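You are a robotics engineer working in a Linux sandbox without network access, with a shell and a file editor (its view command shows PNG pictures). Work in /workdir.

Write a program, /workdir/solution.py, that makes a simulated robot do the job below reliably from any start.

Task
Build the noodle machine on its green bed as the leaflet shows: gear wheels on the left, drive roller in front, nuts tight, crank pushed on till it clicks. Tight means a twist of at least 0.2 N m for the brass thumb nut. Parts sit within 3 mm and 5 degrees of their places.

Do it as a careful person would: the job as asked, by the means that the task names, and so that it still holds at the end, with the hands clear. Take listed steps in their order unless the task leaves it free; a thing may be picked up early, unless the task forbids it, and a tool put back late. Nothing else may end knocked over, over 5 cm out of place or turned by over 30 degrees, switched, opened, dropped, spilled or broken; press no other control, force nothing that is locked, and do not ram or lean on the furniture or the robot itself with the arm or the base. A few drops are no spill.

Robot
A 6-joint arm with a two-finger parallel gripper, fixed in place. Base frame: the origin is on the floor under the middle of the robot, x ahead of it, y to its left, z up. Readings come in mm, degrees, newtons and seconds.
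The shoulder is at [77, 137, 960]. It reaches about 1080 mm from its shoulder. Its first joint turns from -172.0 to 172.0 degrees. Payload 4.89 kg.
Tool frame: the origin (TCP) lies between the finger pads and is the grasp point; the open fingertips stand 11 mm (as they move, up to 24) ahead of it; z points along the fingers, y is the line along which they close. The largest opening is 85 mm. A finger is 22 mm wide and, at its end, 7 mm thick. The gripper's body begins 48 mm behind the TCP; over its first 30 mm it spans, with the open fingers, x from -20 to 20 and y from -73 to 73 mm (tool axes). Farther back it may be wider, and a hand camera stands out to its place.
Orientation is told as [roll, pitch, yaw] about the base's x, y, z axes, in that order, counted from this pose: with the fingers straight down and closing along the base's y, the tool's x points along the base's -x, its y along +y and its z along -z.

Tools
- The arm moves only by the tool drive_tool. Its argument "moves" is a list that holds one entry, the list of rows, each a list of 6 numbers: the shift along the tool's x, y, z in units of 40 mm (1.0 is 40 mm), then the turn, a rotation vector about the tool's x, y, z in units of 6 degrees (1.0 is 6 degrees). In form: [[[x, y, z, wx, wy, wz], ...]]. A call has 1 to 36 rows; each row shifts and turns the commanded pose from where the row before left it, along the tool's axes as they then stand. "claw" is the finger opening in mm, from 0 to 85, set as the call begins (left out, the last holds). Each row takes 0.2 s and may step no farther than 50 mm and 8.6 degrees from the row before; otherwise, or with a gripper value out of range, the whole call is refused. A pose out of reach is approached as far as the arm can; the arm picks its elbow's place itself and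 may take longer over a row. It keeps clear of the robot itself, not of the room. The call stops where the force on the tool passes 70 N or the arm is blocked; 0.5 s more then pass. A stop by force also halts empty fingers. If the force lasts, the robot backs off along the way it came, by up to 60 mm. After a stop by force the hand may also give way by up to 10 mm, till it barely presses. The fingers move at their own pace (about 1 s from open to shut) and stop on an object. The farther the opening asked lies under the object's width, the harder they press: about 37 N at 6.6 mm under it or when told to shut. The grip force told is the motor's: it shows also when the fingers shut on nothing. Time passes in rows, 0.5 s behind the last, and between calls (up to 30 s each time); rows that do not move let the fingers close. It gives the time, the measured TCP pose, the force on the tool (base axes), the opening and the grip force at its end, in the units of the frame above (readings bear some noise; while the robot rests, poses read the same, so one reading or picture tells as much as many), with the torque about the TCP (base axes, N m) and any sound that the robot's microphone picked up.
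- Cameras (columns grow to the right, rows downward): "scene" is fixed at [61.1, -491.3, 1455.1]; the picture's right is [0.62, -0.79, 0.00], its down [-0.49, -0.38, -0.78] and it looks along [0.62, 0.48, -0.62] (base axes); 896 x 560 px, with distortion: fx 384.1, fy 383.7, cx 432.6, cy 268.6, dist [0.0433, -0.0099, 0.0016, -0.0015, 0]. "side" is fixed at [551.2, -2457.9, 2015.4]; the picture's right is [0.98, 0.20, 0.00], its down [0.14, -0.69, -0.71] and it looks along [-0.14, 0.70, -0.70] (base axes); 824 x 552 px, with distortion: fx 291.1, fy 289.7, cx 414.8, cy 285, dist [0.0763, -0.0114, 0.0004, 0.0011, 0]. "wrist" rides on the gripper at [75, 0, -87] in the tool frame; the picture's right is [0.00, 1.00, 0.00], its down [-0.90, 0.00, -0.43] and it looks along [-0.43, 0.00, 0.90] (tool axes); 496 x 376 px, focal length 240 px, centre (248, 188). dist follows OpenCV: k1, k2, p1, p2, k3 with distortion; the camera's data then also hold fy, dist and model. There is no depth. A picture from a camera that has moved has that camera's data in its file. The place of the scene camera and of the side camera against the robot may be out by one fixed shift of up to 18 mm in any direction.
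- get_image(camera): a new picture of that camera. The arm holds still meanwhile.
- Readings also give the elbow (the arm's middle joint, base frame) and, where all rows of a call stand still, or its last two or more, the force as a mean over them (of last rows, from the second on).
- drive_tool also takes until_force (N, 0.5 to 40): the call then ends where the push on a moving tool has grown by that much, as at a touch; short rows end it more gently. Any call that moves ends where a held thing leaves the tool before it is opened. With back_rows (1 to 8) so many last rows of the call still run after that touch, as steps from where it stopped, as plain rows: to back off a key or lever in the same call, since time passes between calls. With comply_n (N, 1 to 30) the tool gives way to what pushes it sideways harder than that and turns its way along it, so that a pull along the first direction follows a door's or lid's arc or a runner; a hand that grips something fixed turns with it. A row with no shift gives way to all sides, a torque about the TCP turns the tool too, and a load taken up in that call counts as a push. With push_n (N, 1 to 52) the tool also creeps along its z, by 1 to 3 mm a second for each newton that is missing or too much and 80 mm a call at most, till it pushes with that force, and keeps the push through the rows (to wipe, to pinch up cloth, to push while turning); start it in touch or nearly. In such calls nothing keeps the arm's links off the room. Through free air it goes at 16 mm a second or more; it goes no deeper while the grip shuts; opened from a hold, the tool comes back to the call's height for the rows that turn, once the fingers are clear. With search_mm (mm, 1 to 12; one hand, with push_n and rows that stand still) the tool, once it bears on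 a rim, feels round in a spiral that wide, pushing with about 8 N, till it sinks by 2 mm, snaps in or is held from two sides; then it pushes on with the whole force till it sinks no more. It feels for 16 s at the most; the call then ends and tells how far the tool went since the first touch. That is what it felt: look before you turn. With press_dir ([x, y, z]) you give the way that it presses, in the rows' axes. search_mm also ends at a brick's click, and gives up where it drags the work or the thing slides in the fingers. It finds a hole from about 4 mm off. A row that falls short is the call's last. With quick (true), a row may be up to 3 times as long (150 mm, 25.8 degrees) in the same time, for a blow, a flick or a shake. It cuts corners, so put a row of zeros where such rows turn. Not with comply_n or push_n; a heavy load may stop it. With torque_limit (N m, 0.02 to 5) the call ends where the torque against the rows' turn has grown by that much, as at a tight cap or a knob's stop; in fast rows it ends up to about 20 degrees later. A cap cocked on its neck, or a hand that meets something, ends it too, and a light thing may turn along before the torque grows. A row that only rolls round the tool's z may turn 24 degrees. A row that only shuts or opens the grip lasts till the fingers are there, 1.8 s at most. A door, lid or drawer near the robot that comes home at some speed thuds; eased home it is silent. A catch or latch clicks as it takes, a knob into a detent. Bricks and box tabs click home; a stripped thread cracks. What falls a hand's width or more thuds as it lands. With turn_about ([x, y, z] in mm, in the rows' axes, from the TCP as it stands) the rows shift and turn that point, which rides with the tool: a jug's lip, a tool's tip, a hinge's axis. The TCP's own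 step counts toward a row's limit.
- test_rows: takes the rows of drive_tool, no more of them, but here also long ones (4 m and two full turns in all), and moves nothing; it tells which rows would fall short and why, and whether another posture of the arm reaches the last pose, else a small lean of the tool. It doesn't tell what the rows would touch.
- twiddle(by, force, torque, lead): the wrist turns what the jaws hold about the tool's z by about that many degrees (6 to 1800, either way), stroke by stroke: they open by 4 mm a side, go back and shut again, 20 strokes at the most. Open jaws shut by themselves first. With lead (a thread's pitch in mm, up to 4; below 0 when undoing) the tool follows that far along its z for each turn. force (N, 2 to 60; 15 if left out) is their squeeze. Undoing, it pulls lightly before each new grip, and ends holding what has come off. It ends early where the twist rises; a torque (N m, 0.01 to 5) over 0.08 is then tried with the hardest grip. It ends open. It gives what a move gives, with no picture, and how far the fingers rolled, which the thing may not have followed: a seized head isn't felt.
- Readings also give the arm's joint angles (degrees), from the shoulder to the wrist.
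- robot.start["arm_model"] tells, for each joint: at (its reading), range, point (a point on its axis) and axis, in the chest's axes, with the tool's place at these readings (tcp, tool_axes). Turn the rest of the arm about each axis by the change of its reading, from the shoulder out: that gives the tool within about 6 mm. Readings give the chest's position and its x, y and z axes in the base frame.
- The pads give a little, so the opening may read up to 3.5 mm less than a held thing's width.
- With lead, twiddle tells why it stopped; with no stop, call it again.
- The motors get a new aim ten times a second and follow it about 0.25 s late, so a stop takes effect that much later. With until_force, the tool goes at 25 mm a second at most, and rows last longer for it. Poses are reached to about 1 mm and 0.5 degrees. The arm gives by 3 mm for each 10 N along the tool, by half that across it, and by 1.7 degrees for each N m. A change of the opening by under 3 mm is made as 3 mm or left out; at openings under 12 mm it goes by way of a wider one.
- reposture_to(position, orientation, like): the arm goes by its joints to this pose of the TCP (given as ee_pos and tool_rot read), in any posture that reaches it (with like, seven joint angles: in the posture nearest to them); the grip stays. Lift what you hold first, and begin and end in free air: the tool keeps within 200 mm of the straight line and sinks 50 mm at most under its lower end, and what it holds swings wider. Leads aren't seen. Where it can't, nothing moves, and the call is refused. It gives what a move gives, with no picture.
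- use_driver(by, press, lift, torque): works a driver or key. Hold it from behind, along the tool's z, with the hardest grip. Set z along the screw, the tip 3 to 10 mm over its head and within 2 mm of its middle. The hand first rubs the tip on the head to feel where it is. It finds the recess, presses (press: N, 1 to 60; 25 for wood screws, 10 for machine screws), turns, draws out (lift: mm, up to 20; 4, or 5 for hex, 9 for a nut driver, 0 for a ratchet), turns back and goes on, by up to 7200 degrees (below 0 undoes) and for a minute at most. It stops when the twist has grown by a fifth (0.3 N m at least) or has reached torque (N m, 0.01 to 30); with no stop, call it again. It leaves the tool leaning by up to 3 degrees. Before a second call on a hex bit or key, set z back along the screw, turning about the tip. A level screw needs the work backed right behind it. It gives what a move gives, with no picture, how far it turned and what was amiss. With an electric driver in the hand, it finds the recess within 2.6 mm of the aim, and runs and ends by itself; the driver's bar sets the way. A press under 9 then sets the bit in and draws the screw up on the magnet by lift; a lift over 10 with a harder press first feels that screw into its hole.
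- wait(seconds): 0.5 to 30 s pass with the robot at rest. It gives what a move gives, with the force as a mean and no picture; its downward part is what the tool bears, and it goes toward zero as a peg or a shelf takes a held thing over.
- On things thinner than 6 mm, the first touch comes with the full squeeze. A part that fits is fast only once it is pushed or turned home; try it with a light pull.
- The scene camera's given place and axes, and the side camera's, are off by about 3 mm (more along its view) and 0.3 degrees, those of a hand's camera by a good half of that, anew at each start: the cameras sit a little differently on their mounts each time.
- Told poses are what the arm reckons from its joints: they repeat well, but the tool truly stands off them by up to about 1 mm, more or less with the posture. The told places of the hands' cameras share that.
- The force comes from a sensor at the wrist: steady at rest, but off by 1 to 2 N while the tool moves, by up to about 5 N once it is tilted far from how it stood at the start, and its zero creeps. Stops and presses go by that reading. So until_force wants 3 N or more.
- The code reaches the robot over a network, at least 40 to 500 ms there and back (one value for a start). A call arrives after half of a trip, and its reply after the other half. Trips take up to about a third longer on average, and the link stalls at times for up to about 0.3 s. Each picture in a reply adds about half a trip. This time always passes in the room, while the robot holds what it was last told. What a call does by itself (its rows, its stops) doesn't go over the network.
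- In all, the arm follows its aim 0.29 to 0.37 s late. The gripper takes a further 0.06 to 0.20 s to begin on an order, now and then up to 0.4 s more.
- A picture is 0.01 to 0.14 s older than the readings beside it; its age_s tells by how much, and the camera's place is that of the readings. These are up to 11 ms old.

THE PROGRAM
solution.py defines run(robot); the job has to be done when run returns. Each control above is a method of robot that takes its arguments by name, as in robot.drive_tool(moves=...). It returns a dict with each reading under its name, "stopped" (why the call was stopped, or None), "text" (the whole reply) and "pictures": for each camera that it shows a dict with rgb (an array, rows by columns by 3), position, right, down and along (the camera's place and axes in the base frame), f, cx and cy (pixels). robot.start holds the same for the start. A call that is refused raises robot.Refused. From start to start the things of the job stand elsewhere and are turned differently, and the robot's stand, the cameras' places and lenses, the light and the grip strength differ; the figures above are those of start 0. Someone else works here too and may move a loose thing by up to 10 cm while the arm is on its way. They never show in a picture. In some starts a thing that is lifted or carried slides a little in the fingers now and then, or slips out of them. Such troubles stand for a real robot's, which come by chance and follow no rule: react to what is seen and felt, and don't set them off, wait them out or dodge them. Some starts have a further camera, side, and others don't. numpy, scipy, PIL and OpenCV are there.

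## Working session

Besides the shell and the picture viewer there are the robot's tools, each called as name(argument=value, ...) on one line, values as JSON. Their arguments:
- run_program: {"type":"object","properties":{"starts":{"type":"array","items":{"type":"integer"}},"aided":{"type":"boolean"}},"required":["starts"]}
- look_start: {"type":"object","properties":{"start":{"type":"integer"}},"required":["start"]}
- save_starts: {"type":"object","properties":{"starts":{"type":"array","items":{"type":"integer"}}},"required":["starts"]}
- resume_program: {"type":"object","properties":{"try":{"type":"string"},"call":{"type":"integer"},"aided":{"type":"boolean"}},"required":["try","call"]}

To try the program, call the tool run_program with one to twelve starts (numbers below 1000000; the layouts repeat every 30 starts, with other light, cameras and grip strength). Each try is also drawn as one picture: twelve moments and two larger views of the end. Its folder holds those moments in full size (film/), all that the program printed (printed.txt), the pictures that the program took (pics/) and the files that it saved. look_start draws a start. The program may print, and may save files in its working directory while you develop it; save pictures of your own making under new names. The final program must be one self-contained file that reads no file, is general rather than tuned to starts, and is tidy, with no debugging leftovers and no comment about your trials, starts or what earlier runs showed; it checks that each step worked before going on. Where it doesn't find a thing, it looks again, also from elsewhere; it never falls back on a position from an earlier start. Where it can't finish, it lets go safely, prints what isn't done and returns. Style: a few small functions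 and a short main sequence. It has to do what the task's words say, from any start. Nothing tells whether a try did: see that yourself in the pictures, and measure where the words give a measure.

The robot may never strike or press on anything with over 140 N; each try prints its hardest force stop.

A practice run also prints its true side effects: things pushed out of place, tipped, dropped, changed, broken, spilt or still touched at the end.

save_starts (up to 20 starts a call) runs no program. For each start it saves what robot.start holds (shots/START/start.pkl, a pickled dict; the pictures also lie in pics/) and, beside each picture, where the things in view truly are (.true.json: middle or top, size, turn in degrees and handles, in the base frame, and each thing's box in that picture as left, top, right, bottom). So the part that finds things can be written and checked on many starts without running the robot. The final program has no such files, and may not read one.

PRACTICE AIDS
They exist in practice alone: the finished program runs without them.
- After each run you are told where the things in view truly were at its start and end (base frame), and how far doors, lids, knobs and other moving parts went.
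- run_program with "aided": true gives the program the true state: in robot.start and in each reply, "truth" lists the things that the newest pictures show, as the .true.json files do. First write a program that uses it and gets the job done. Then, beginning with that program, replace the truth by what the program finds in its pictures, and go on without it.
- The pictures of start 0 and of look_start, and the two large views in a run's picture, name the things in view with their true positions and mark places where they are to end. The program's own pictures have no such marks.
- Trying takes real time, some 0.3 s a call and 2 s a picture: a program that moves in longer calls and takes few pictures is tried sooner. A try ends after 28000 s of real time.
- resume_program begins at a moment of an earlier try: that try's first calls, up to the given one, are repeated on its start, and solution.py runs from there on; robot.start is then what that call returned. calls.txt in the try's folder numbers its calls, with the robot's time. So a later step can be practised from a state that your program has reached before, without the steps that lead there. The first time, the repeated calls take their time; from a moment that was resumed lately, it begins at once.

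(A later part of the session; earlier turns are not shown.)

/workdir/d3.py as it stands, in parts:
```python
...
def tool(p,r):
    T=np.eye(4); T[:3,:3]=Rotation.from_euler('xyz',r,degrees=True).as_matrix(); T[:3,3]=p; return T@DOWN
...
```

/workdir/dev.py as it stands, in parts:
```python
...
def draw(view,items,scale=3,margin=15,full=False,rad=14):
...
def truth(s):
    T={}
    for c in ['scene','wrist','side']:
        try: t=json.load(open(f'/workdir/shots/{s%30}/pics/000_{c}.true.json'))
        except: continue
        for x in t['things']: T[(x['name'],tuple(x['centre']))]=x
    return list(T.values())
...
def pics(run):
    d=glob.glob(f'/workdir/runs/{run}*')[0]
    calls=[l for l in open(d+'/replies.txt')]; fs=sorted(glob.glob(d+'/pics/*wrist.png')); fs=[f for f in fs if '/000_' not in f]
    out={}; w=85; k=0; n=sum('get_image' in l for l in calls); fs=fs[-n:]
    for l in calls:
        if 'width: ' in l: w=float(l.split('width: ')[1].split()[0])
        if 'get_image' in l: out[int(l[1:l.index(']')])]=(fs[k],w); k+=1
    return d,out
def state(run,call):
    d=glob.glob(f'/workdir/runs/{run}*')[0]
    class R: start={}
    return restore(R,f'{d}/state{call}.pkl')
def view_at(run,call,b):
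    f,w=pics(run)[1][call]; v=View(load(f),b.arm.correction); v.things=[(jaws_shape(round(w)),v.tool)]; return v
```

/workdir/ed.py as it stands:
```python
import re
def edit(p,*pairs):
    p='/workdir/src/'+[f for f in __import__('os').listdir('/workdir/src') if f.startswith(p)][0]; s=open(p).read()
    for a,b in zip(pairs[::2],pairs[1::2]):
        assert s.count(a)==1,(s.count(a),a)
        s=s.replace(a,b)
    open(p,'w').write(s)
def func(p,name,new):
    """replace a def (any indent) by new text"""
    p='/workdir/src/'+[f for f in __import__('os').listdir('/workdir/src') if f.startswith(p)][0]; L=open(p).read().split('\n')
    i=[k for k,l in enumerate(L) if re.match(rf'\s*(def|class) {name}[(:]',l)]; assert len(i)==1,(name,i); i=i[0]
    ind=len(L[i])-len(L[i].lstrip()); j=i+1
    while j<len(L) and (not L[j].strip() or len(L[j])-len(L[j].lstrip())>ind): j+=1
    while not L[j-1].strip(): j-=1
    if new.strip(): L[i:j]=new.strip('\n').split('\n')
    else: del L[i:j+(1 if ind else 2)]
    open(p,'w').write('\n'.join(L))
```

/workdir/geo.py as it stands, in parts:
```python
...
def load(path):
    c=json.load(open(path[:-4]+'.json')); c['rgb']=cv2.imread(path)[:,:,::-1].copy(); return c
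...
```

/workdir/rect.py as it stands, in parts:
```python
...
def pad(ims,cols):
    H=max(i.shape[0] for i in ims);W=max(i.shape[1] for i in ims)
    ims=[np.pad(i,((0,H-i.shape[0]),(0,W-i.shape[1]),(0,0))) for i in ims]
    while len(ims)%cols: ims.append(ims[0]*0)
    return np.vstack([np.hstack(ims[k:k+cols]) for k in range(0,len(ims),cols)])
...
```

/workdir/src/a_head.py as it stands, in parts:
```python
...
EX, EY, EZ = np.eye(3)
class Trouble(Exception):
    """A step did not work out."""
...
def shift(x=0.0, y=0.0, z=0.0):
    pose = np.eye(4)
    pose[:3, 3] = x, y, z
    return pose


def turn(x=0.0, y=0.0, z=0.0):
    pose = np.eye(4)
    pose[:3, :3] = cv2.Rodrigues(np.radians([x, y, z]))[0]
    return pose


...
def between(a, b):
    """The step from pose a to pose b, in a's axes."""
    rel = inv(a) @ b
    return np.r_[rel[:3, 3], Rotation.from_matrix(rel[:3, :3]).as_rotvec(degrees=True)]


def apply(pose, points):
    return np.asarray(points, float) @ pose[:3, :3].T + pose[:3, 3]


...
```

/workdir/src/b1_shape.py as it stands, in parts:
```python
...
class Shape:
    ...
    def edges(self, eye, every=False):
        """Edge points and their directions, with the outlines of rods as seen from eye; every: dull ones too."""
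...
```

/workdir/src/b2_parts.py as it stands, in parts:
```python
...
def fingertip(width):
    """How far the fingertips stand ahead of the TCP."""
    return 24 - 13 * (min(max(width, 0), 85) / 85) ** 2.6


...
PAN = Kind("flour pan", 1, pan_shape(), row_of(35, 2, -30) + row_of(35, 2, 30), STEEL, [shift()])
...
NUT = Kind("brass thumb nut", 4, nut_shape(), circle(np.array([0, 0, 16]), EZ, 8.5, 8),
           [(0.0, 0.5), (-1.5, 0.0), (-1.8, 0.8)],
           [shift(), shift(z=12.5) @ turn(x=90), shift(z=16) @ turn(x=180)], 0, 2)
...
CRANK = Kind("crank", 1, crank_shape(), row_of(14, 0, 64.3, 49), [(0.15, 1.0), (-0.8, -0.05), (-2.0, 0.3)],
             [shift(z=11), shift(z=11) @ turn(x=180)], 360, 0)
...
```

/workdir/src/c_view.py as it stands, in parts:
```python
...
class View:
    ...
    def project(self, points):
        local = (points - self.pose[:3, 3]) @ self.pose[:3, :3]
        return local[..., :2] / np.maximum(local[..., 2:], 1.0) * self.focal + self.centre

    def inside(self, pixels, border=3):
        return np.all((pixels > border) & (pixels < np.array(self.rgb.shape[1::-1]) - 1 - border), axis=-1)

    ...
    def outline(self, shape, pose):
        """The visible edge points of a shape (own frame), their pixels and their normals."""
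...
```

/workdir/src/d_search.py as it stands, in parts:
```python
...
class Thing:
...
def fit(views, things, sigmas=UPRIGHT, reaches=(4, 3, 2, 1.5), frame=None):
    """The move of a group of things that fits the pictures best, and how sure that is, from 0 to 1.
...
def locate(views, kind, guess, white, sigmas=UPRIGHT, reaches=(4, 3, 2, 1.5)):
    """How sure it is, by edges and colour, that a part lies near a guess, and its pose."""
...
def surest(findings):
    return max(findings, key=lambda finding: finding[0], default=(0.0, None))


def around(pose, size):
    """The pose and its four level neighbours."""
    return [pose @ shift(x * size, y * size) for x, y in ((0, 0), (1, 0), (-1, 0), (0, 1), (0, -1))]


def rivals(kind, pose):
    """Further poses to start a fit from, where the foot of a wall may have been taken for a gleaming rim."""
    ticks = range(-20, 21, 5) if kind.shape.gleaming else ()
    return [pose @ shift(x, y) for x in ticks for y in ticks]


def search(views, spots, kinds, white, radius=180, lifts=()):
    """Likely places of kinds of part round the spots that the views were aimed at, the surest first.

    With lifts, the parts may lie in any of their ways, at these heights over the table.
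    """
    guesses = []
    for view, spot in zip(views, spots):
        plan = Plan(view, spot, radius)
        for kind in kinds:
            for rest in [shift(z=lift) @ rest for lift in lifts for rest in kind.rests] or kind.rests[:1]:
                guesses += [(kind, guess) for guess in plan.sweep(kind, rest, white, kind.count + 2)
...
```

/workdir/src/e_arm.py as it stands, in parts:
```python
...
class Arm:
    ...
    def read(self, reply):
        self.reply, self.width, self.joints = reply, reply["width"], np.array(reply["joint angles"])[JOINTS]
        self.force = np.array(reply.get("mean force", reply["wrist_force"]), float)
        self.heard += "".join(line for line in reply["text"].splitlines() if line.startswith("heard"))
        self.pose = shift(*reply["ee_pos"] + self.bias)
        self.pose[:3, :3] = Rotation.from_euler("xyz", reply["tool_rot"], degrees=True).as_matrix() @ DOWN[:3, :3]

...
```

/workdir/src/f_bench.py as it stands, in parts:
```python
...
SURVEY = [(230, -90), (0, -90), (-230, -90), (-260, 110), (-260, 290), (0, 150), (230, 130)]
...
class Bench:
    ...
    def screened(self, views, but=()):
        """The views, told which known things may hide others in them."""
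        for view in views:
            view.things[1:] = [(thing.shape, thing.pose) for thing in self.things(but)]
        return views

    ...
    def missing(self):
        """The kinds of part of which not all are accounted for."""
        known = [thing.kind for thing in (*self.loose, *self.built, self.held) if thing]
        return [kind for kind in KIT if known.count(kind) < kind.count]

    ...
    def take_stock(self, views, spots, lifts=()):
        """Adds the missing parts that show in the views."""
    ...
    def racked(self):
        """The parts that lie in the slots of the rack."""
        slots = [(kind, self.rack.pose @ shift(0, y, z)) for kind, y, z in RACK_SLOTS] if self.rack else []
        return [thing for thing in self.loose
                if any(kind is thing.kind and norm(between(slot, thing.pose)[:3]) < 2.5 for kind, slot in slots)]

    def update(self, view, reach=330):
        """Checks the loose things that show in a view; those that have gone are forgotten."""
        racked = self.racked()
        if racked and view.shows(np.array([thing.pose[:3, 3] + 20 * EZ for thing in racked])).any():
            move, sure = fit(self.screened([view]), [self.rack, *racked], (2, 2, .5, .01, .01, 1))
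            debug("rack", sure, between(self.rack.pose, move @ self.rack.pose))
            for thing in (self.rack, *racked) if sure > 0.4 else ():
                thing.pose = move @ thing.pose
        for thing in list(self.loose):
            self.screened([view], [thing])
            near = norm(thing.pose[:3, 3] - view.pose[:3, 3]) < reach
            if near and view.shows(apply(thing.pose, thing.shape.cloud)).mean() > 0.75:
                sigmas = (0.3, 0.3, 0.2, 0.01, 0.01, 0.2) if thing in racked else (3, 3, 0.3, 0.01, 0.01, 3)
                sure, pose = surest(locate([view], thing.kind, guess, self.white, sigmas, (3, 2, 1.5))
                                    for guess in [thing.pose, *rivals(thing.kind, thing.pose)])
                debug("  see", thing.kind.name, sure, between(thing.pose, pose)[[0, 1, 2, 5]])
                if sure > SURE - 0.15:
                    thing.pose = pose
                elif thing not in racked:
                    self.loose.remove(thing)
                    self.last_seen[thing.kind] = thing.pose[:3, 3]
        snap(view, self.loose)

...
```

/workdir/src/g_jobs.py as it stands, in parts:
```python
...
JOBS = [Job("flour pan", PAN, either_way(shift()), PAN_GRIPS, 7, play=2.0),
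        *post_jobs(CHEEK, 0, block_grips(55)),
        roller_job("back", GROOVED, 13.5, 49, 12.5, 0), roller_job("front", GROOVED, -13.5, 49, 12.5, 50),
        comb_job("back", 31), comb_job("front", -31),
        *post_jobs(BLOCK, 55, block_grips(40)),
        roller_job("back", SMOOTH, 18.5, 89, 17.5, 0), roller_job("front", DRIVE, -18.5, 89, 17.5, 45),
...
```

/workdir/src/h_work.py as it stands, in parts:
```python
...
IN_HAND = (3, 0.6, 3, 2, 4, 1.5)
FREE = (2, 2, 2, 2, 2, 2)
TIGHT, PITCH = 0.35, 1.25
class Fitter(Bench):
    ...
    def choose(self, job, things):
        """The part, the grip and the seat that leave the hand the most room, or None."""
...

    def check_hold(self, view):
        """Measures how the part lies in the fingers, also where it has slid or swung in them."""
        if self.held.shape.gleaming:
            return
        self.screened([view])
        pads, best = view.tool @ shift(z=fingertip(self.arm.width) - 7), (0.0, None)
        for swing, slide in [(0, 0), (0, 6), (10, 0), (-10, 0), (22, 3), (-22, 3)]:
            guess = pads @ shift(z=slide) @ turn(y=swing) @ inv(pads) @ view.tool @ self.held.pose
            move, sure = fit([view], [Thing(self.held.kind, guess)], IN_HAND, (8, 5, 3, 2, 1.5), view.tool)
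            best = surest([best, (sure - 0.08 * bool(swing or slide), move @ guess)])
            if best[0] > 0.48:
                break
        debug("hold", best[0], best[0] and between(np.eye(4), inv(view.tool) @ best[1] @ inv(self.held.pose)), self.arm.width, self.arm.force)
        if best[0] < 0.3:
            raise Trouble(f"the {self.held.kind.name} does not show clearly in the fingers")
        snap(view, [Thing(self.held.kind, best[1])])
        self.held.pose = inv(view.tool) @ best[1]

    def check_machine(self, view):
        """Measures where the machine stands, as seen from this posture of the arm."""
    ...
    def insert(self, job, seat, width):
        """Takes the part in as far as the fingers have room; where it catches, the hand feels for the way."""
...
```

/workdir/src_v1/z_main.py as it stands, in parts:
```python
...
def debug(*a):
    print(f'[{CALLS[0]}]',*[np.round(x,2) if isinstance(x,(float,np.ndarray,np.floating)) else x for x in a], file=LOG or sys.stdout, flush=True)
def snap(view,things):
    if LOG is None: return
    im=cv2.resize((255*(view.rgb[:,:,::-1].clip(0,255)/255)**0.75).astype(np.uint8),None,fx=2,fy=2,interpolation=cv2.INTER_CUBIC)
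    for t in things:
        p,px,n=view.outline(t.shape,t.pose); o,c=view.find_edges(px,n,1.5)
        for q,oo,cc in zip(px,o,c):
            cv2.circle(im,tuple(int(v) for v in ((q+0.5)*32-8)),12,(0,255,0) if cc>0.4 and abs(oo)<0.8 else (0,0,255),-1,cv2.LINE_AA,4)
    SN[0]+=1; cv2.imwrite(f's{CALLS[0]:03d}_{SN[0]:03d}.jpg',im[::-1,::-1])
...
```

View /workdir/v/a.png

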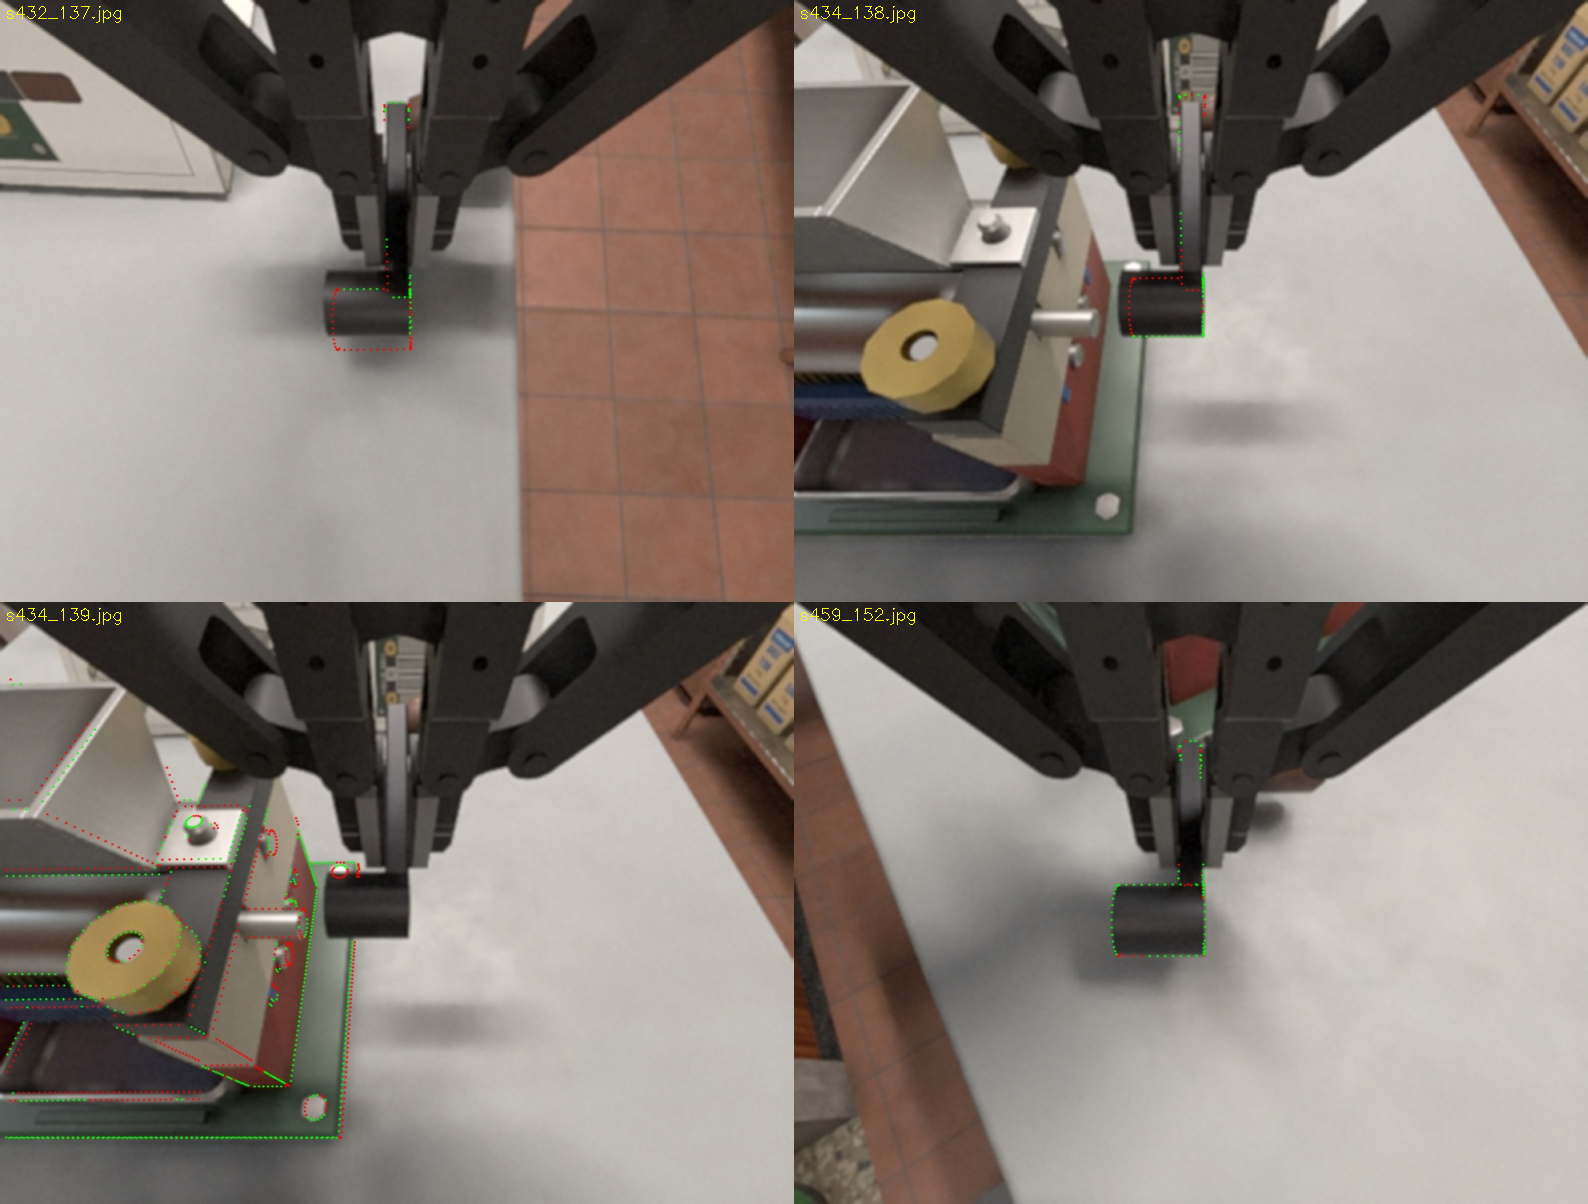

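```bash
cd /workdir && cat > d26.py <<'EOF'
from dev import *
r='025_start20'; b=state(r,424); t=[t for t in b.loose if t.kind is CRANK][0]
v0=view_at(r,427,b); b.update(v0); thing,grip,seat=b.choose(JOBS[-1],[t]); b.loose.remove(t)
v=view_at(r,432,b); b.screened([v]); held=inv(grip.tool)
T=[draw(v0,[(t.shape,t.pose)],scale=4,margin=25),draw(v,[(t.shape,v.tool@held)],scale=4,margin=25)]
for reaches in ((8,5,3,2,1.5),(4,3,2,1.5),(2,1.5)):
    m,s=fit([v],[Thing(CRANK,v.tool@held)],IN_HAND,reaches,v.tool); print(reaches,s,between(np.eye(4),inv(v.tool)@m@v.tool),len(v.outline(t.shape,m@v.tool@held)[0]),0.3*len(t.shape.edges(1e3*EZ)[0]))
    T.append(draw(v,[(t.shape,m@v.tool@held)],scale=4,margin=25))
H=max(i.shape[0] for i in T)
cv2.imwrite('v/a.png',np.hstack([np.pad(i,((0,H-i.shape[0]),(0,0),(0,0))) for i in T]))
EOF
python3 d26.py; for d in runs/02[345]_*; do sed -n '/===== crank/,$p' $d/log.txt | grep -a 'choose\|hold' | sed -n '2,4p' | cut -d' ' -f2- | cut -c1-62 | tr '\n' '|'; echo; done
```

```text
[424]   see crank 0.56 [ 0.72 -0.41  0.    0.55]
[424] choose 1.0 1.0 8 [22.   36.2  19.16] [-0.   -0.26 -0.97]
(8, 5, 3, 2, 1.5) 0.3563776681323869 [ 0.97  0.08  0.52  0.97  0.49 -1.02] 101 82.8
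(4, 3, 2, 1.5) 0.31564009866993875 [-0.01 -0.18  0.26  0.92  0.4  -0.18] 114 82.8
(2, 1.5) 0.29504095739399994 [ 0.22 -0.15 -0.45  0.22  0.49 -0.02] 103 82.8

choose 4.0 1.0 [22.   36.2  19.16] [-0.   -0.26 -0.97]|hold 0.78 [ 0.23  0.5  -0.94  0.87  0.86 -0.36] 8.0 [-0.16  0.|hold 0.89 [-0.1  -0.1   0.41  0.82  0.57  0.92] 8.0 [-0.27  0.|


choose 3.99 1.0 [22.   36.2  19.16] [-0.   -0.26 -0.97]|hold 0.76 [-0.96  0.07 -1.35  0.81  0.73  0.3 ] 8.0 [ 0.13  0.|hold 0.92 [-0.12  0.19  0.44  0.75  0.29  0.25] 8.0 [ 0.07 -1.|
choose 4.0 1.0 [22.   36.2  19.16] [-0.   -0.26 -0.97]|hold 0.76 [-0.24  0.4   1.08  0.46  0.95 -0.58] 8.2 [-0.42  0.|hold 0.92 [ 0.18  0.27 -0.04  0.97  0.03  0.2 ] 8.2 [ 0.65 -0.|












choose 1.0 1.0 8 [22.   36.2  19.16] [-0.   -0.26 -0.97]|hold 0.89 [ 0.67  0.25 -0.92  0.98  0.5   0.13] 8.1 [ 1.33 -0.|hold 0.91 [-0.    0.05 -0.2   0.17  0.11  0.02] 8.1 [ 0.4   0.|
choose 1.0 1.0 8 [22.   36.2  19.16] [-0.   -0.26 -0.97]|hold 0.38 [  5.22  -0.22   2.04   1.32 -22.62  -0.45] 8.0 [-0.|hold 0.52 [  1.59  -0.19   0.37  -0.31 -10.92   0.38] 8.0 [-0.|
choose 1.0 1.0 8 [22.   36.2  19.16] [-0.   -0.26 -0.97]|choose 1.41 0.0 8 [22.   30.   19.97] [ 0.  0. -1.]|choose 1.41 0.0 8 [22.   30.   19.97] [ 0.  0. -1.]|
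choose 1.01 1.0 8 [22.   36.2  19.16] [-0.   -0.26 -0.97]|hold 0.88 [-0.49  0.48 -0.23  0.81  0.99 -0.65] 8.1 [-1.19 -0.|hold 0.85 [-0.21 -0.12  0.51  0.43  0.68  0.66] 8.1 [ 0.73 -0.|
choose 1.0 1.0 8 [22.   36.2  19.16] [-0.   -0.26 -0.97]|hold 0.83 [-0.41 -0.03 -0.27  1.43  1.09  0.24] 8.0 [-0.72  0.|hold 0.91 [-0.22  0.03  0.43  0.26  0.62  0.16] 8.0 [ 0.46 -0.|
choose 1.0 1.0 8 [22.   36.2  19.16] [-0.   -0.26 -0.97]|hold 0.74 [-0.11  0.21  0.32 -0.02  0.66 -0.65] 8.0 [ 0.58 -1.|hold 0.84 [ 0.1   0.09  0.27  0.02 -0.13 -0.07] 8.0 [ 0.55 -0.|
choose 1.0 1.0 8 [22.   36.2  19.16] [-0.   -0.26 -0.97]|hold 0.8 [-0.24  0.44  0.41  0.72  0.74 -0.5 ] 7.9 [-1.31  0.5|hold 0.88 [-0.23  0.1   0.4   0.57  0.77  0.24] 7.9 [-0.67  0.|

choose 1.0 1.0 8 [22.   36.2  19.16] [-0.   -0.26 -0.97]|hold 0.72 [-0.17  0.13  0.48 -0.16  0.04 -0.63] 7.9 [-1.08 -0.|hold 0.81 [-0.4   0.05  0.55 -0.34  0.51 -0.23] 7.9 [-1.36 -0.|
choose 1.0 1.0 8 [22.   36.2  19.16] [-0.   -0.26 -0.97]|hold 0.86 [ 0.43  0.1  -0.65  0.85  0.25  0.13] 8.1 [-0.71  0.|hold 0.93 [-0.25  0.02  0.47  0.17  0.69  0.16] 8.1 [-0.88 -0.|
```

View /workdir/v/a.png

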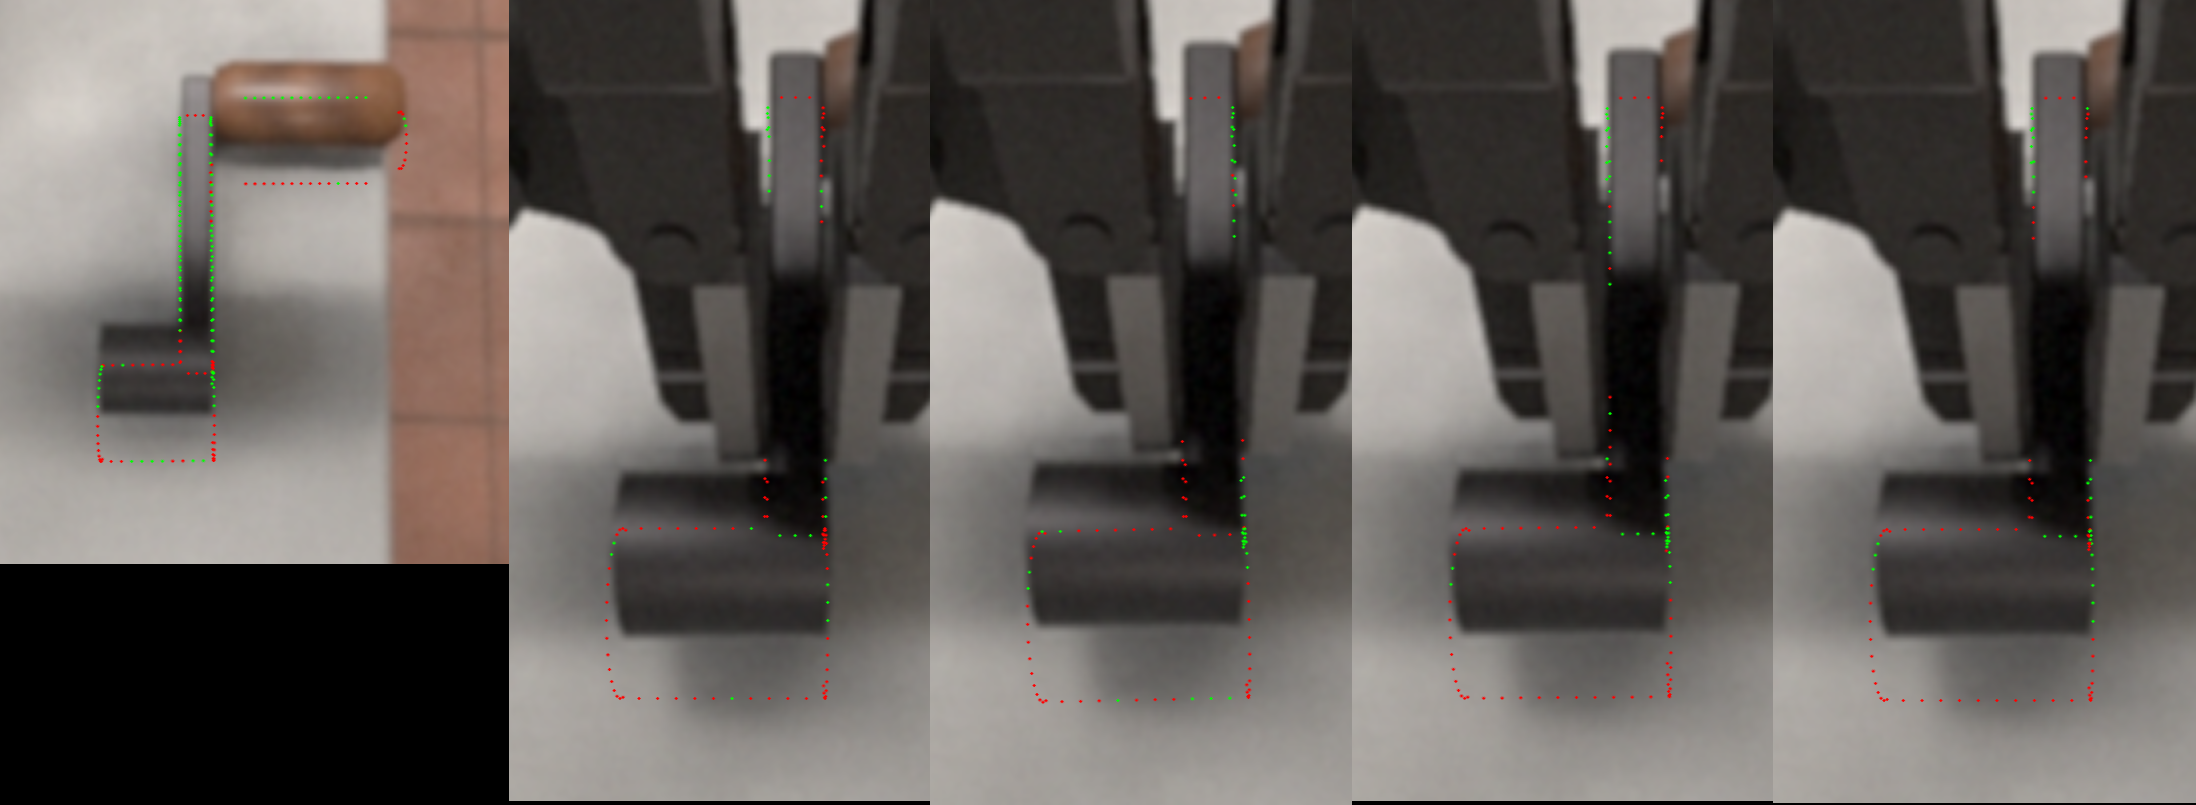

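```bash
cd /workdir && grep -a 'crank' runs/025_start20/log.txt | head -12 | cut -c1-140; python3 -c "
from dev import *
print([ (x['name'],x['centre'],x.get('turn')) for x in truth(20) if 'crank' in x['name']])"; for k in 'flour pan' 'side cheek' 'grooved roller' 'noodle comb' 'bearing block' 'short smooth' 'long drive' 'top bar' 'brass thumb' 'dough hopper' crank; do echo "$k: see $(grep -ah "see $k" runs/02[345]_*/log.txt | sed 's/.* \([01]\.[0-9]*\) \[.*/\1/' | sort -n | awk '{a[NR]=$1} END{print NR, a[1],a[int(NR*.03)+1],a[int(NR*.1)+1],a[int(NR*.5)]}')  found $(grep -ah "^\[2[0-9]\] found $k" runs/02[345]_*/log.txt | sed "s/.*found [a-z ]* \([01]\.[0-9]*\) \[.*/\1/" | sort -n | head -8 | tr '\n' ' ')"; done
```

```text
[24] found crank 0.49 [ 515.39 -415.94  751.25] -133.97 [0. 0. 1.]
[44]   see crank 0.47 [-1.11 -0.99 -0.04 -1.42]
[175]   see crank 0.49 [ 0.64 -1.79 -0.01  0.82]
[305]   see crank 0.63 [-1.22 -1.96 -0.03 -0.21]
[342]   see crank 0.57 [ 2.09  0.43 -0.01  1.48]
[424] ===== crank
[427]   see crank 0.56 [ 0.72 -0.41  0.    0.55]
[442] inspect crank 0.33 0.57 [ -1.68   0.2    0.19 -47.79  -0.28  -0.2 ]
[444] inspect crank 0.26 0.77 [ -2.23   0.53   0.35 -47.66  -0.67  -0.75]
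[446] inspect crank 0.35 0.84 [ -2.52   0.22   0.14 -42.11  -0.56  -1.4 ]
[448] inspect crank 0.28 0.59 [ -1.73  -0.01   0.32 -41.53  -0.7   -0.86]
[452] found crank 0.62 [381.61 -86.19 750.93] -79.2 [ 0. -0.  1.]
[]
flour pan: see 32 0.06 0.06 0.52 0.67  found 0.6 0.62 0.62 0.67 0.7 0.72 0.74 0.75 
side cheek: see 77 0.64 0.69 0.74 0.81  found 0.0 0.0 0.0 0.0 0.0 0.0 0.0 0.57 
grooved roller: see 55 0.35 0.4 0.42 0.48  found 
noodle comb: see 111 0.62 0.66 0.68 0.81  found 
bearing block: see 78 0.74 0.74 0.75 0.82  found 0.58 0.68 0.68 0.69 0.71 0.72 0.72 0.73 
short smooth: see 54 0.59 0.59 0.62 0.68  found 
long drive: see 86 0.45 0.51 0.58 0.67  found 
top bar: see 116 0.01 0.48 0.74 0.86  found 0.56 0.71 0.75 0.76 0.76 0.79 0.79 0.79 
brass thumb: see 277 0.04 0.48 0.73 0.84  found 0.37 0.67 0.68 0.69 0.7 0.71 0.71 0.72 
dough hopper: see 29 0.72 0.72 0.76 0.82  found 0.6 0.69 0.7 0.7 0.74 0.76 0.77 0.77 
crank: see 61 0.0 0.47 0.67 0.78  found 0.45 0.49 0.72 0.74 0.74 0.75 0.76 0.76 
```

```bash
cd /workdir && cat > /tmp/e4.py <<'EOF'
import sys; sys.path.insert(0,'/workdir')
from ed import *
func('d_','rivals','''
def rivals(kind, pose):
    """Further poses to start a fit from: long edges slide along themselves, and a wall's foot passes for a rim."""
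    u, v = (pose[:3, axis] * (1, 1, 0) for axis in np.argsort(np.abs(pose[2, :3]))[:2])
    ticks = range(-20, 21, 5)
    return [shift(*a * u + b * v) @ pose for a in ticks for b in ticks if kind.shape.gleaming or not a * b]


def likeliest(attempt, guess, others):
    """The outcome of a fit from a guess, unless that is in doubt and one from another pose is clearly surer."""
    first = attempt(guess)
    if first[0] > 0.72:
        return first
    second = surest(map(attempt, others))
    return second if second[0] > max(first[0] + 0.08, 0.42) else first
''')
edit('f_','''                sure, pose = surest(locate([view], thing.kind, guess, self.white, sigmas, (3, 2, 1.5))
                                    for guess in [thing.pose, *rivals(thing.kind, thing.pose)])
''','''                sure, pose = likeliest(lambda guess: locate([view], thing.kind, guess, self.white, sigmas, (3, 2, 1.5)),
                                       thing.pose, [] if thing in racked else rivals(thing.kind, thing.pose))
''')
func('h_','check_hold','''
    def check_hold(self, view):
        """Measures how the part lies in the fingers, also where it has slid or swung in them."""
        def attempt(guess):
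            move, sure = fit([view], [Thing(self.held.kind, guess)], IN_HAND, (8, 5, 3, 2, 1.5), view.tool)
            return sure, move @ guess

        if self.held.shape.gleaming:
            return
        self.screened([view])
        pads = shift(z=fingertip(self.arm.width) - 7)
        slips = [view.tool @ pads @ shift(x, 0, z) @ turn(y=swing) @ inv(pads) @ self.held.pose for x, z, swing in SLIPS]
        sure, pose = likeliest(attempt, view.tool @ self.held.pose, slips)
        debug("hold", sure, between(np.eye(4), inv(view.tool) @ pose @ inv(self.held.pose)), self.arm.width, self.arm.force)
        if sure < 0.33:
            raise Trouble(f"the {self.held.kind.name} does not show clearly in the fingers")
        snap(view, [Thing(self.held.kind, pose)])
        self.held.pose = inv(view.tool) @ pose
''')
edit('h_','FREE = (2','''SLIPS = [(0, 6, 0), (0, 12, 0), (8, 0, 0), (-8, 0, 0), (0, 0, 10), (0, 0, -10), (0, 3, 22), (0, 3, -22)]
FREE = (2''')
EOF
python3 /tmp/e4.py; cat > d27.py <<'EOF'
# replay survey + all in-hand views offline, compare with the logged values
from dev import *
import dev,re
OUT=[]
dev.debug=lambda *a:OUT.append(a)
for r in sys.argv[1:]:
    d,P=pics(r); b=state(r,24); old=list(b.loose); calls=sorted(k for k in P if k<=24)[-7:]
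    views=[view_at(r,k,b) for k in calls]; b.loose=b.racked(); spots=[apply(b.bed.pose,(x,y,0)) for x,y in SURVEY]; t0=time.time(); OUT.clear()
    b.take_stock(views,spots)
    o=[]
    for t in b.loose[6:]:
        dd=min([norm(t.pose[:2,3]-u.pose[:2,3]) for u in old if u.kind is t.kind]+[99])
        if dd>2: o.append((t.kind.name,round(dd,1)))
    print(r,round(time.time()-t0),'missing',[k.name for k in b.missing()],'changed',o,'low',[(a[1],round(a[2],2)) for a in OUT if a[2]<0.65],flush=True)
EOF
python3 d27.py 025_start19 025_start20 025_start21 025_start22 025_start23 025_start24 025_start25 025_start31 025_start33 025_start34 023_start1 023_start2 023_start3 023_start4 023_start5 023_start6
```

```text
025_start19 23 missing [] changed [('flour pan', np.float64(2.6))] low []
025_start20 22 missing ['brass thumb nut'] changed [('flour pan', np.float64(2.5)), ('crank', np.float64(5.5))] low [('side cheek', np.float64(0.1)), ('crank', np.float64(0.62)), ('dough hopper', np.float64(0.6)), ('side cheek', np.float64(0.57)), ('bearing block', np.float64(0.58)), ('top bar', np.float64(0.56)), ('brass thumb nut', np.float64(0.37))]
025_start21 26 missing [] changed [('crank', 99)] low [('flour pan', np.float64(0.54)), ('crank', np.float64(0.62))]
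025_start22 24 missing [] changed [('flour pan', np.float64(13.9))] low []
025_start23 20 missing [] changed [] low [('side cheek', np.float64(0.14))]
025_start24 19 missing ['brass thumb nut'] changed [] low []
025_start25 21 missing [] changed [] low []
025_start31 18 missing [] changed [] low []
025_start33 18 missing [] changed [] low []
025_start34 19 missing [] changed [] low [('side cheek', np.float64(0.16))]
023_start1 19 missing [] changed [] low []
023_start2 18 missing [] changed [] low [('side cheek', np.float64(0.62))]
023_start3 19 missing [] changed [] low []
023_start4 19 missing [] changed [] low []
023_start5 19 missing [] changed [('flour pan', np.float64(2.2))] low []
023_start6 18 missing [] changed [] low [('side cheek', np.float64(0.1))]
```

```bash
cd /workdir && cat > d28.py <<'EOF'
from dev import *
T=[]
for r in sys.argv[1:]:
    d,P=pics(r); b=state(r,24); calls=sorted(k for k in P if k<=24)[-7:]
    views=b.screened([view_at(r,k,b) for k in calls])
    log=open(d+'/log.txt',errors='ignore').read()
    import re
    L=[np.array(x.split(),float) for x in re.findall(r'found brass thumb nut 0.[6-9]\d* \[(.*?)\]',log)]
    known=[t.pose[:3,3] for t in b.loose if t.kind is NUT]
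    print([apply(inv(b.bed.pose),x) for x in L]); m=[x for x in L if min(norm(x-k) for k in known)>10][0]
    print('miss',apply(inv(b.bed.pose),m))
    for v in views:
        if v.inside(v.project(m)): T.append(draw(v,[(t.shape,t.pose) for t in b.loose]+[(NUT.shape,shift(*m))],scale=1,full=True,rad=6)); print(locate([v],NUT,shift(*m),b.white)[0])
while len(T)%3: T.append(T[0]*0)
cv2.imwrite('v/a.png',np.vstack([np.hstack(T[k:k+3]) for k in range(0,len(T),3)]))
EOF
python3 d28.py 025_start20 025_start24
```

```text
[array([320.81,  63.14, -13.42]), array([260.94, -78.52, -13.56]), array([323.91, -20.86, -13.28]), array([287.26, 135.28, -13.55]), array([323.48, -21.73, -13.47])]
miss [287.26 135.28 -13.55]
0.8430841335603901
0.7908591016165986
0.782153179065855
0.29274250694294074
[array([328.85,  28.19, -14.02]), array([312.24,  78.8 , -14.11]), array([ 335.83, -128.28,  -13.95]), array([313.22, -73.89, -13.87])]
miss [313.22 -73.89 -13.87]
0.5211131578948905
0.8591548667300718
```

View /workdir/v/a.png

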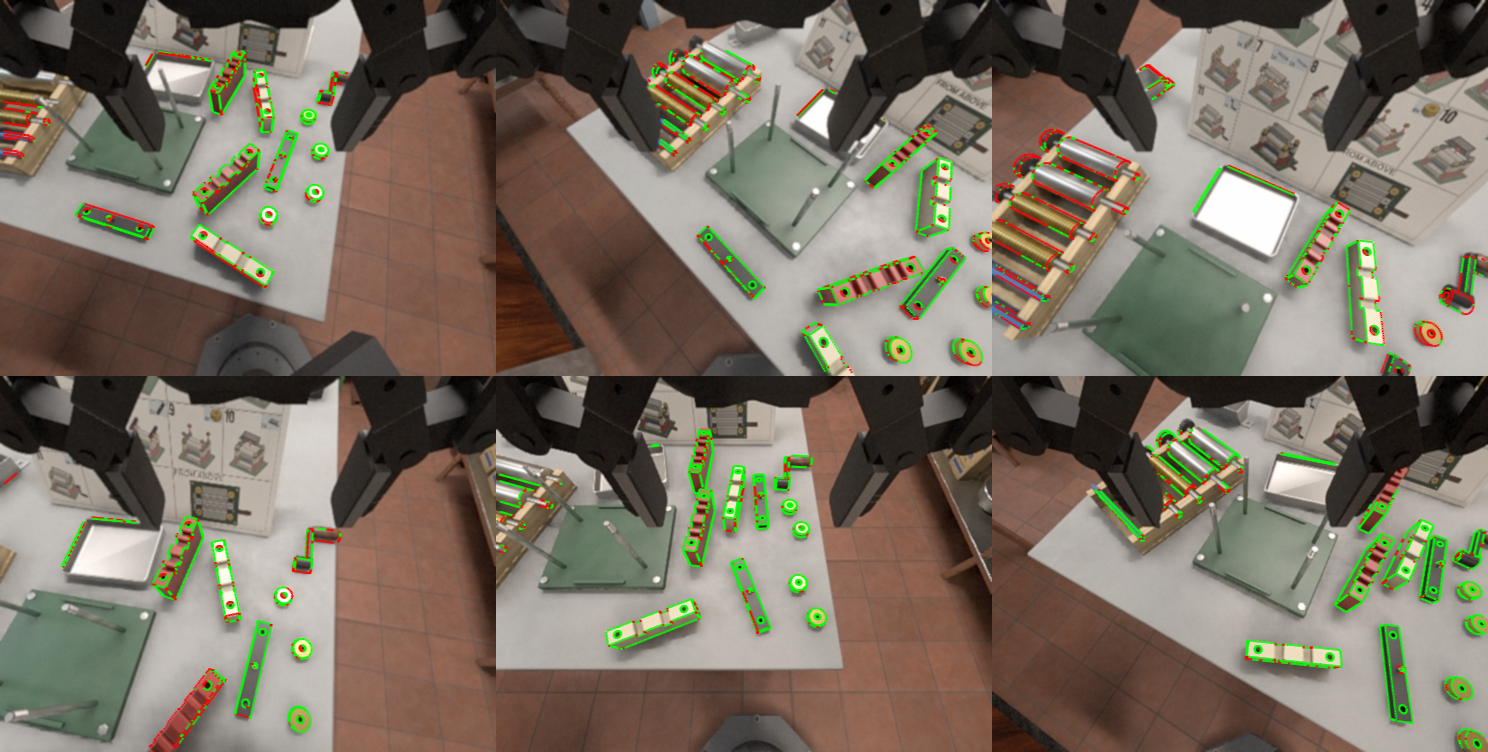

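```bash
cd /workdir && cat > d29.py <<'EOF'
from dev import *
for r in sys.argv[1:]:
    d,P=pics(r); b=state(r,24); calls=sorted(k for k in P if k<=24)[-7:]
    views=b.screened([view_at(r,k,b) for k in calls]); print(r,b.arm.correction[:3,3],between(np.eye(4),b.arm.correction)[3:],views[0].focal,views[0].centre)
    for k,v in zip(calls,views):
        th=[b.bed]+[t for t in b.loose if t.kind is not PAN]
        m,s=fit([v],th,(3,3,3,1,1,1),(6,4,3,2,1.5),v.pose); print(k,round(s,2),between(v.pose,m@v.pose),json.load(open(P[k][0].replace('.png','.json'))).get('age_s'), v.pose[:3,2])
EOF
python3 d29.py 025_start20 025_start24; grep -a '^\[2[0-4]\]' runs/025_start20/replies.txt | cut -c1-300; grep -a ' cal ' runs/025_*/log.txt | cut -c1-150
```

```text
025_start20 [ 0.28 -0.25  0.51] [-0.03 -0.19 -0.08] 239.8 [247.5 187.5]
12 0.69 [ 0.45 -1.15  0.58 -0.09  0.01 -0.19] 0.08 [ 0.38 -0.21 -0.9 ]
14 0.71 [ 0.77  0.11  1.01  0.05 -0.14 -0.15] 0.099 [ 0.43 -0.01 -0.9 ]
16 0.66 [ 2.84 -0.34  2.76  0.04 -0.6  -0.3 ] 0.075 [ 0.42  0.11 -0.9 ]
18 0.63 [ 1.04  0.6   0.61  0.21 -0.16 -0.44] 0.082 [ 0.43  0.02 -0.9 ]
20 0.63 [ 1.75 -1.75 -1.51 -0.3  -0.36 -0.27] 0.073 [ 0.58 -0.05 -0.81]
22 0.66 [-0.36  0.57  0.43  0.16  0.05 -0.3 ] 0.099 [ 0.41 -0.12 -0.9 ]
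24 0.71 [-2.34 -0.41  0.5   0.12  0.4  -0.01] 0.092 [ 0.35 -0.25 -0.9 ]
025_start24 [ 2.09 -1.2  -2.25] [-0.1   0.08 -0.02] 239.8 [247.5 187.5]
12 0.75 [-0.64 -0.31  0.01 -0.05  0.1   0.02] 0.04 [ 0.3 -0.3 -0.9]
14 0.8 [ 0.09  0.1   0.15 -0.03 -0.04  0.05] 0.017 [ 0.41 -0.12 -0.9 ]
16 0.64 [ 0.57 -0.72  1.11 -0.05 -0.17 -0.01] 0.028 [ 0.43  0.01 -0.9 ]
18 0.71 [ 0.   -1.87  0.06 -0.17 -0.03 -0.12] 0.019 [ 0.43 -0.06 -0.9 ]
20 0.82 [ 0.83 -3.17 -1.04 -0.51 -0.11 -0.13] 0.017 [ 0.57 -0.14 -0.81]
22 0.76 [ 0.21 -0.28  0.21 -0.02 -0.03 -0.02] 0.048 [ 0.39 -0.19 -0.9 ]
24 0.76 [-0.09  0.94  0.03  0.12  0.    0.01] 0.029 [ 0.3  -0.31 -0.9 ]
[20] get_image {'camera': 'wrist'} 0 taken
[21] drive_tool {'claw': 85} 10 t: 45.7 | ee_pos: [653.8, -161.7, 1019.8] | tool_rot: [0.0, -0.1, -15.1] | wrist_force: [0.1, 0.3, -0.3] | mean force: [-0.32, 0.5, -0.07] | torque: [-0.05, 0.02, -0.01] | width: 85.1 | gripper_force: 0.1 | joint angles: [-27.8, 16.8, 0.0, 88.8, 105.6, 90.0, -12.7] | 
[22] get_image {'camera': 'wrist'} 0 taken
[23] drive_tool {'claw': 85} 9 t: 49.0 | ee_pos: [484.4, -297.3, 1019.3] | tool_rot: [-0.2, -0.1, -35.0] | wrist_force: [0.1, 0.5, -0.1] | mean force: [-0.23, 0.25, -0.1] | torque: [-0.08, 0.02, 0.01] | width: 85.1 | gripper_force: 0.1 | joint angles: [-49.9, 3.8, 0.0, 104.5, 108.4, 90.2, -14.9] | e
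[24] get_image {'camera': 'wrist'} 0 taken
runs/025_start19/log.txt:[10] cal [-1.32 -1.1  -0.77 -0.05 -0.05 -0.02] 0.89 [465.21 221.24 754.08] -0.17 [146.1  151.85 154.86] [-0.47  0.43 -0.08]
runs/025_start20/log.txt:[10] cal [ 0.28 -0.25  0.51 -0.03 -0.19 -0.08] 0.84 [588.91 -67.75 753.45] -44.66 [156.98 152.06 145.14] [-0.74 -0.97 -0.08]
runs/025_start21/log.txt:[10] cal [-0.58 -1.3   0.56 -0.1   0.05  0.02] 0.83 [ 553.71 -243.07  753.31] -45.09 [147.62 151.27 146.51] [-0.81  0.4  -0.0
runs/025_start22/log.txt:[10] cal [-0.86 -0.33 -2.98 -0.3   0.09  0.09] 0.89 [591.13 -67.52 753.63] -44.93 [147.8  160.74 167.92] [ 0.51 -0.72 -0.16]
runs/025_start23/log.txt:[10] cal [-0.48 -2.61 -1.09  0.03  0.08  0.03] 0.88 [464.23 269.68 753.29] 0.15 [125.42 125.45 123.2 ] [-0.54 -0.15  0.02]
runs/025_start24/log.txt:[10] cal [ 2.09 -1.2  -2.25 -0.1   0.08 -0.02] 0.87 [ 591.26 -208.94  753.93] -45.04 [146.82 140.13 131.75] [ 0.7  -0.57  0.0
runs/025_start25/log.txt:[10] cal [ 0.32  0.23  1.65 -0.06 -0.06 -0.02] 0.87 [ 660.32 -137.15  753.21] -45.04 [156.71 163.41 164.21] [-0.66 -0.03 -0.0
runs/025_start31/log.txt:[10] cal [ 0.83 -1.49  0.2  -0.07  0.02 -0.03] 0.87 [465.58 320.71 753.88] -0.08 [145.96 150.61 149.18] [0.24 0.32 0.07]
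runs/025_start33/log.txt:[10] cal [ 1.44 -0.47  0.04 -0.07  0.09  0.05] 0.84 [ 660.35 -137.48  753.72] -45.06 [121.74 124.67 120.67] [-0.93  0.35 -0.0
runs/025_start34/log.txt:[10] cal [-1.62  0.19  0.25 -0.02 -0.01  0.02] 0.87 [464.89 219.28 753.86] 0.05 [121.03 129.05 125.15] [-0.5  -0.88  0.03]
```

```bash
cd /workdir && python3 - <<'EOF'
import glob,json,collections
C=collections.Counter()
for d in sorted(glob.glob('runs/02[345]_*')):
    f=sorted(glob.glob(d+'/pics/*wrist.json'))[3]; j=json.load(open(f)); C[(tuple(j.keys()),j.get('f'),str(j.get('dist')))]+=1
print(C)
EOF
cat > d30.py <<'EOF'
from dev import *
r='025_start20'
d,P=pics(r); b=state(r,24); calls=sorted(k for k in P if k<=24)[-7:]
views=b.screened([view_at(r,k,b) for k in calls])
m=np.array([287.26,135.28,-13.55]); p=b.bed.pose@shift(*m); cr=[t for t in b.loose if t.kind is CRANK][0]
for k,v in zip(calls,views):
    b.screened([v],[cr])
    for kind,g in ((NUT,p),(CRANK,cr.pose)):
        s,q=surest(locate([v],kind,x,b.white) for x in around(g,4)+rivals(kind,g)); print(k,kind.name,round(s,2),q[:3,3]-g[:3,3],end='   ')
    print()
EOF
python3 d30.py
```

```text
Counter({(('position', 'right', 'down', 'along', 'f', 'cx', 'cy', 'age_s'), 239.8, 'None'): 28})
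12 brass thumb nut 0.86 [ 0.36  0.1  -0.  ]   12 crank 0.77 [ 4.27 -2.78  0.  ]   
14 brass thumb nut 0.79 [ 1.22 -1.56  0.01]   14 crank 0.0 [0. 0. 0.]   
16 brass thumb nut 0.0 [0. 0. 0.]   16 crank 0.0 [0. 0. 0.]   
18 brass thumb nut 0.0 [0. 0. 0.]   18 crank 0.0 [0. 0. 0.]   
20 brass thumb nut 0.0 [0. 0. 0.]   20 crank 0.0 [0. 0. 0.]   
22 brass thumb nut 0.81 [ 0.91 -2.27 -0.03]   22 crank 0.41 [ 4.73  5.86 -0.01]   
24 brass thumb nut 0.38 [-5.79  7.35 -0.  ]   24 crank 0.67 [ 3.79 -3.74 -0.04]   
```

```bash
cd /workdir && grep -a 'slipped' runs/*/log.txt | cut -c1-170 | tail -20; grep -al 'left the tool\|leaves the tool\|left the fingers' runs/*/replies.txt | tr '\n' ' '; echo; for d in runs/02[345]_*; do grep -a ' hold ' $d/log.txt | python3 -c "
import sys,re
o=[]
for l in sys.stdin:
    m=re.search(r'\[(\d+)\] hold ([\d.]+) \[(.*?)\]',l)
    if m:
        v=list(map(float,m.group(3).split()))
        if max(abs(v[0]),abs(v[2]))>2.5 or abs(v[4])>3: o.append((m.group(1),m.group(2),v[0],v[2],v[4]))
if o: print('$d'[5:],o)
"; done
```

```text
runs/023_start4/log.txt:[305] TROUBLE front right thumb nut a part has slipped out of the fingers [417.96 154.23 904.45] 0.0
runs/025_start34/log.txt:[85] TROUBLE flour pan a part has slipped out of the fingers [480.28 241.28 926.96] 0.0
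runs/012_start0/replies.txt runs/014_start0/replies.txt runs/023_start4/replies.txt runs/025_start34/replies.txt 
023_start2 [('80', '0.46', 0.68, 3.07, -1.56)]
025_start19 [('33', '0.5', -0.13, 5.22, 0.62), ('127', '0.91', -0.21, 2.86, -0.1)]
025_start20 [('33', '0.48', -0.86, 5.35, -3.85), ('432', '0.38', 5.22, 2.04, -22.62), ('434', '0.52', 1.59, 0.37, -10.92)]
025_start21 [('33', '0.42', 0.35, 5.23, 0.63)]
025_start22 [('31', '0.48', -4.92, 2.2, 10.11), ('33', '0.47', -2.83, 0.18, 11.4)]
025_start23 [('96', '0.56', -0.64, 2.91, -1.33)]
025_start25 [('33', '0.44', -0.9, 5.41, 1.85)]
025_start31 [('66', '0.85', -1.55, -0.79, 3.27), ('185', '0.84', -2.16, 0.66, 4.41)]
025_start34 [('42', '0.58', 0.14, 4.36, -2.27), ('64', '0.44', 1.38, 2.19, -11.22), ('129', '0.64', -0.3, 2.97, -1.48), ('172', '0.49', -0.37, 5.83, 0.78)]
```

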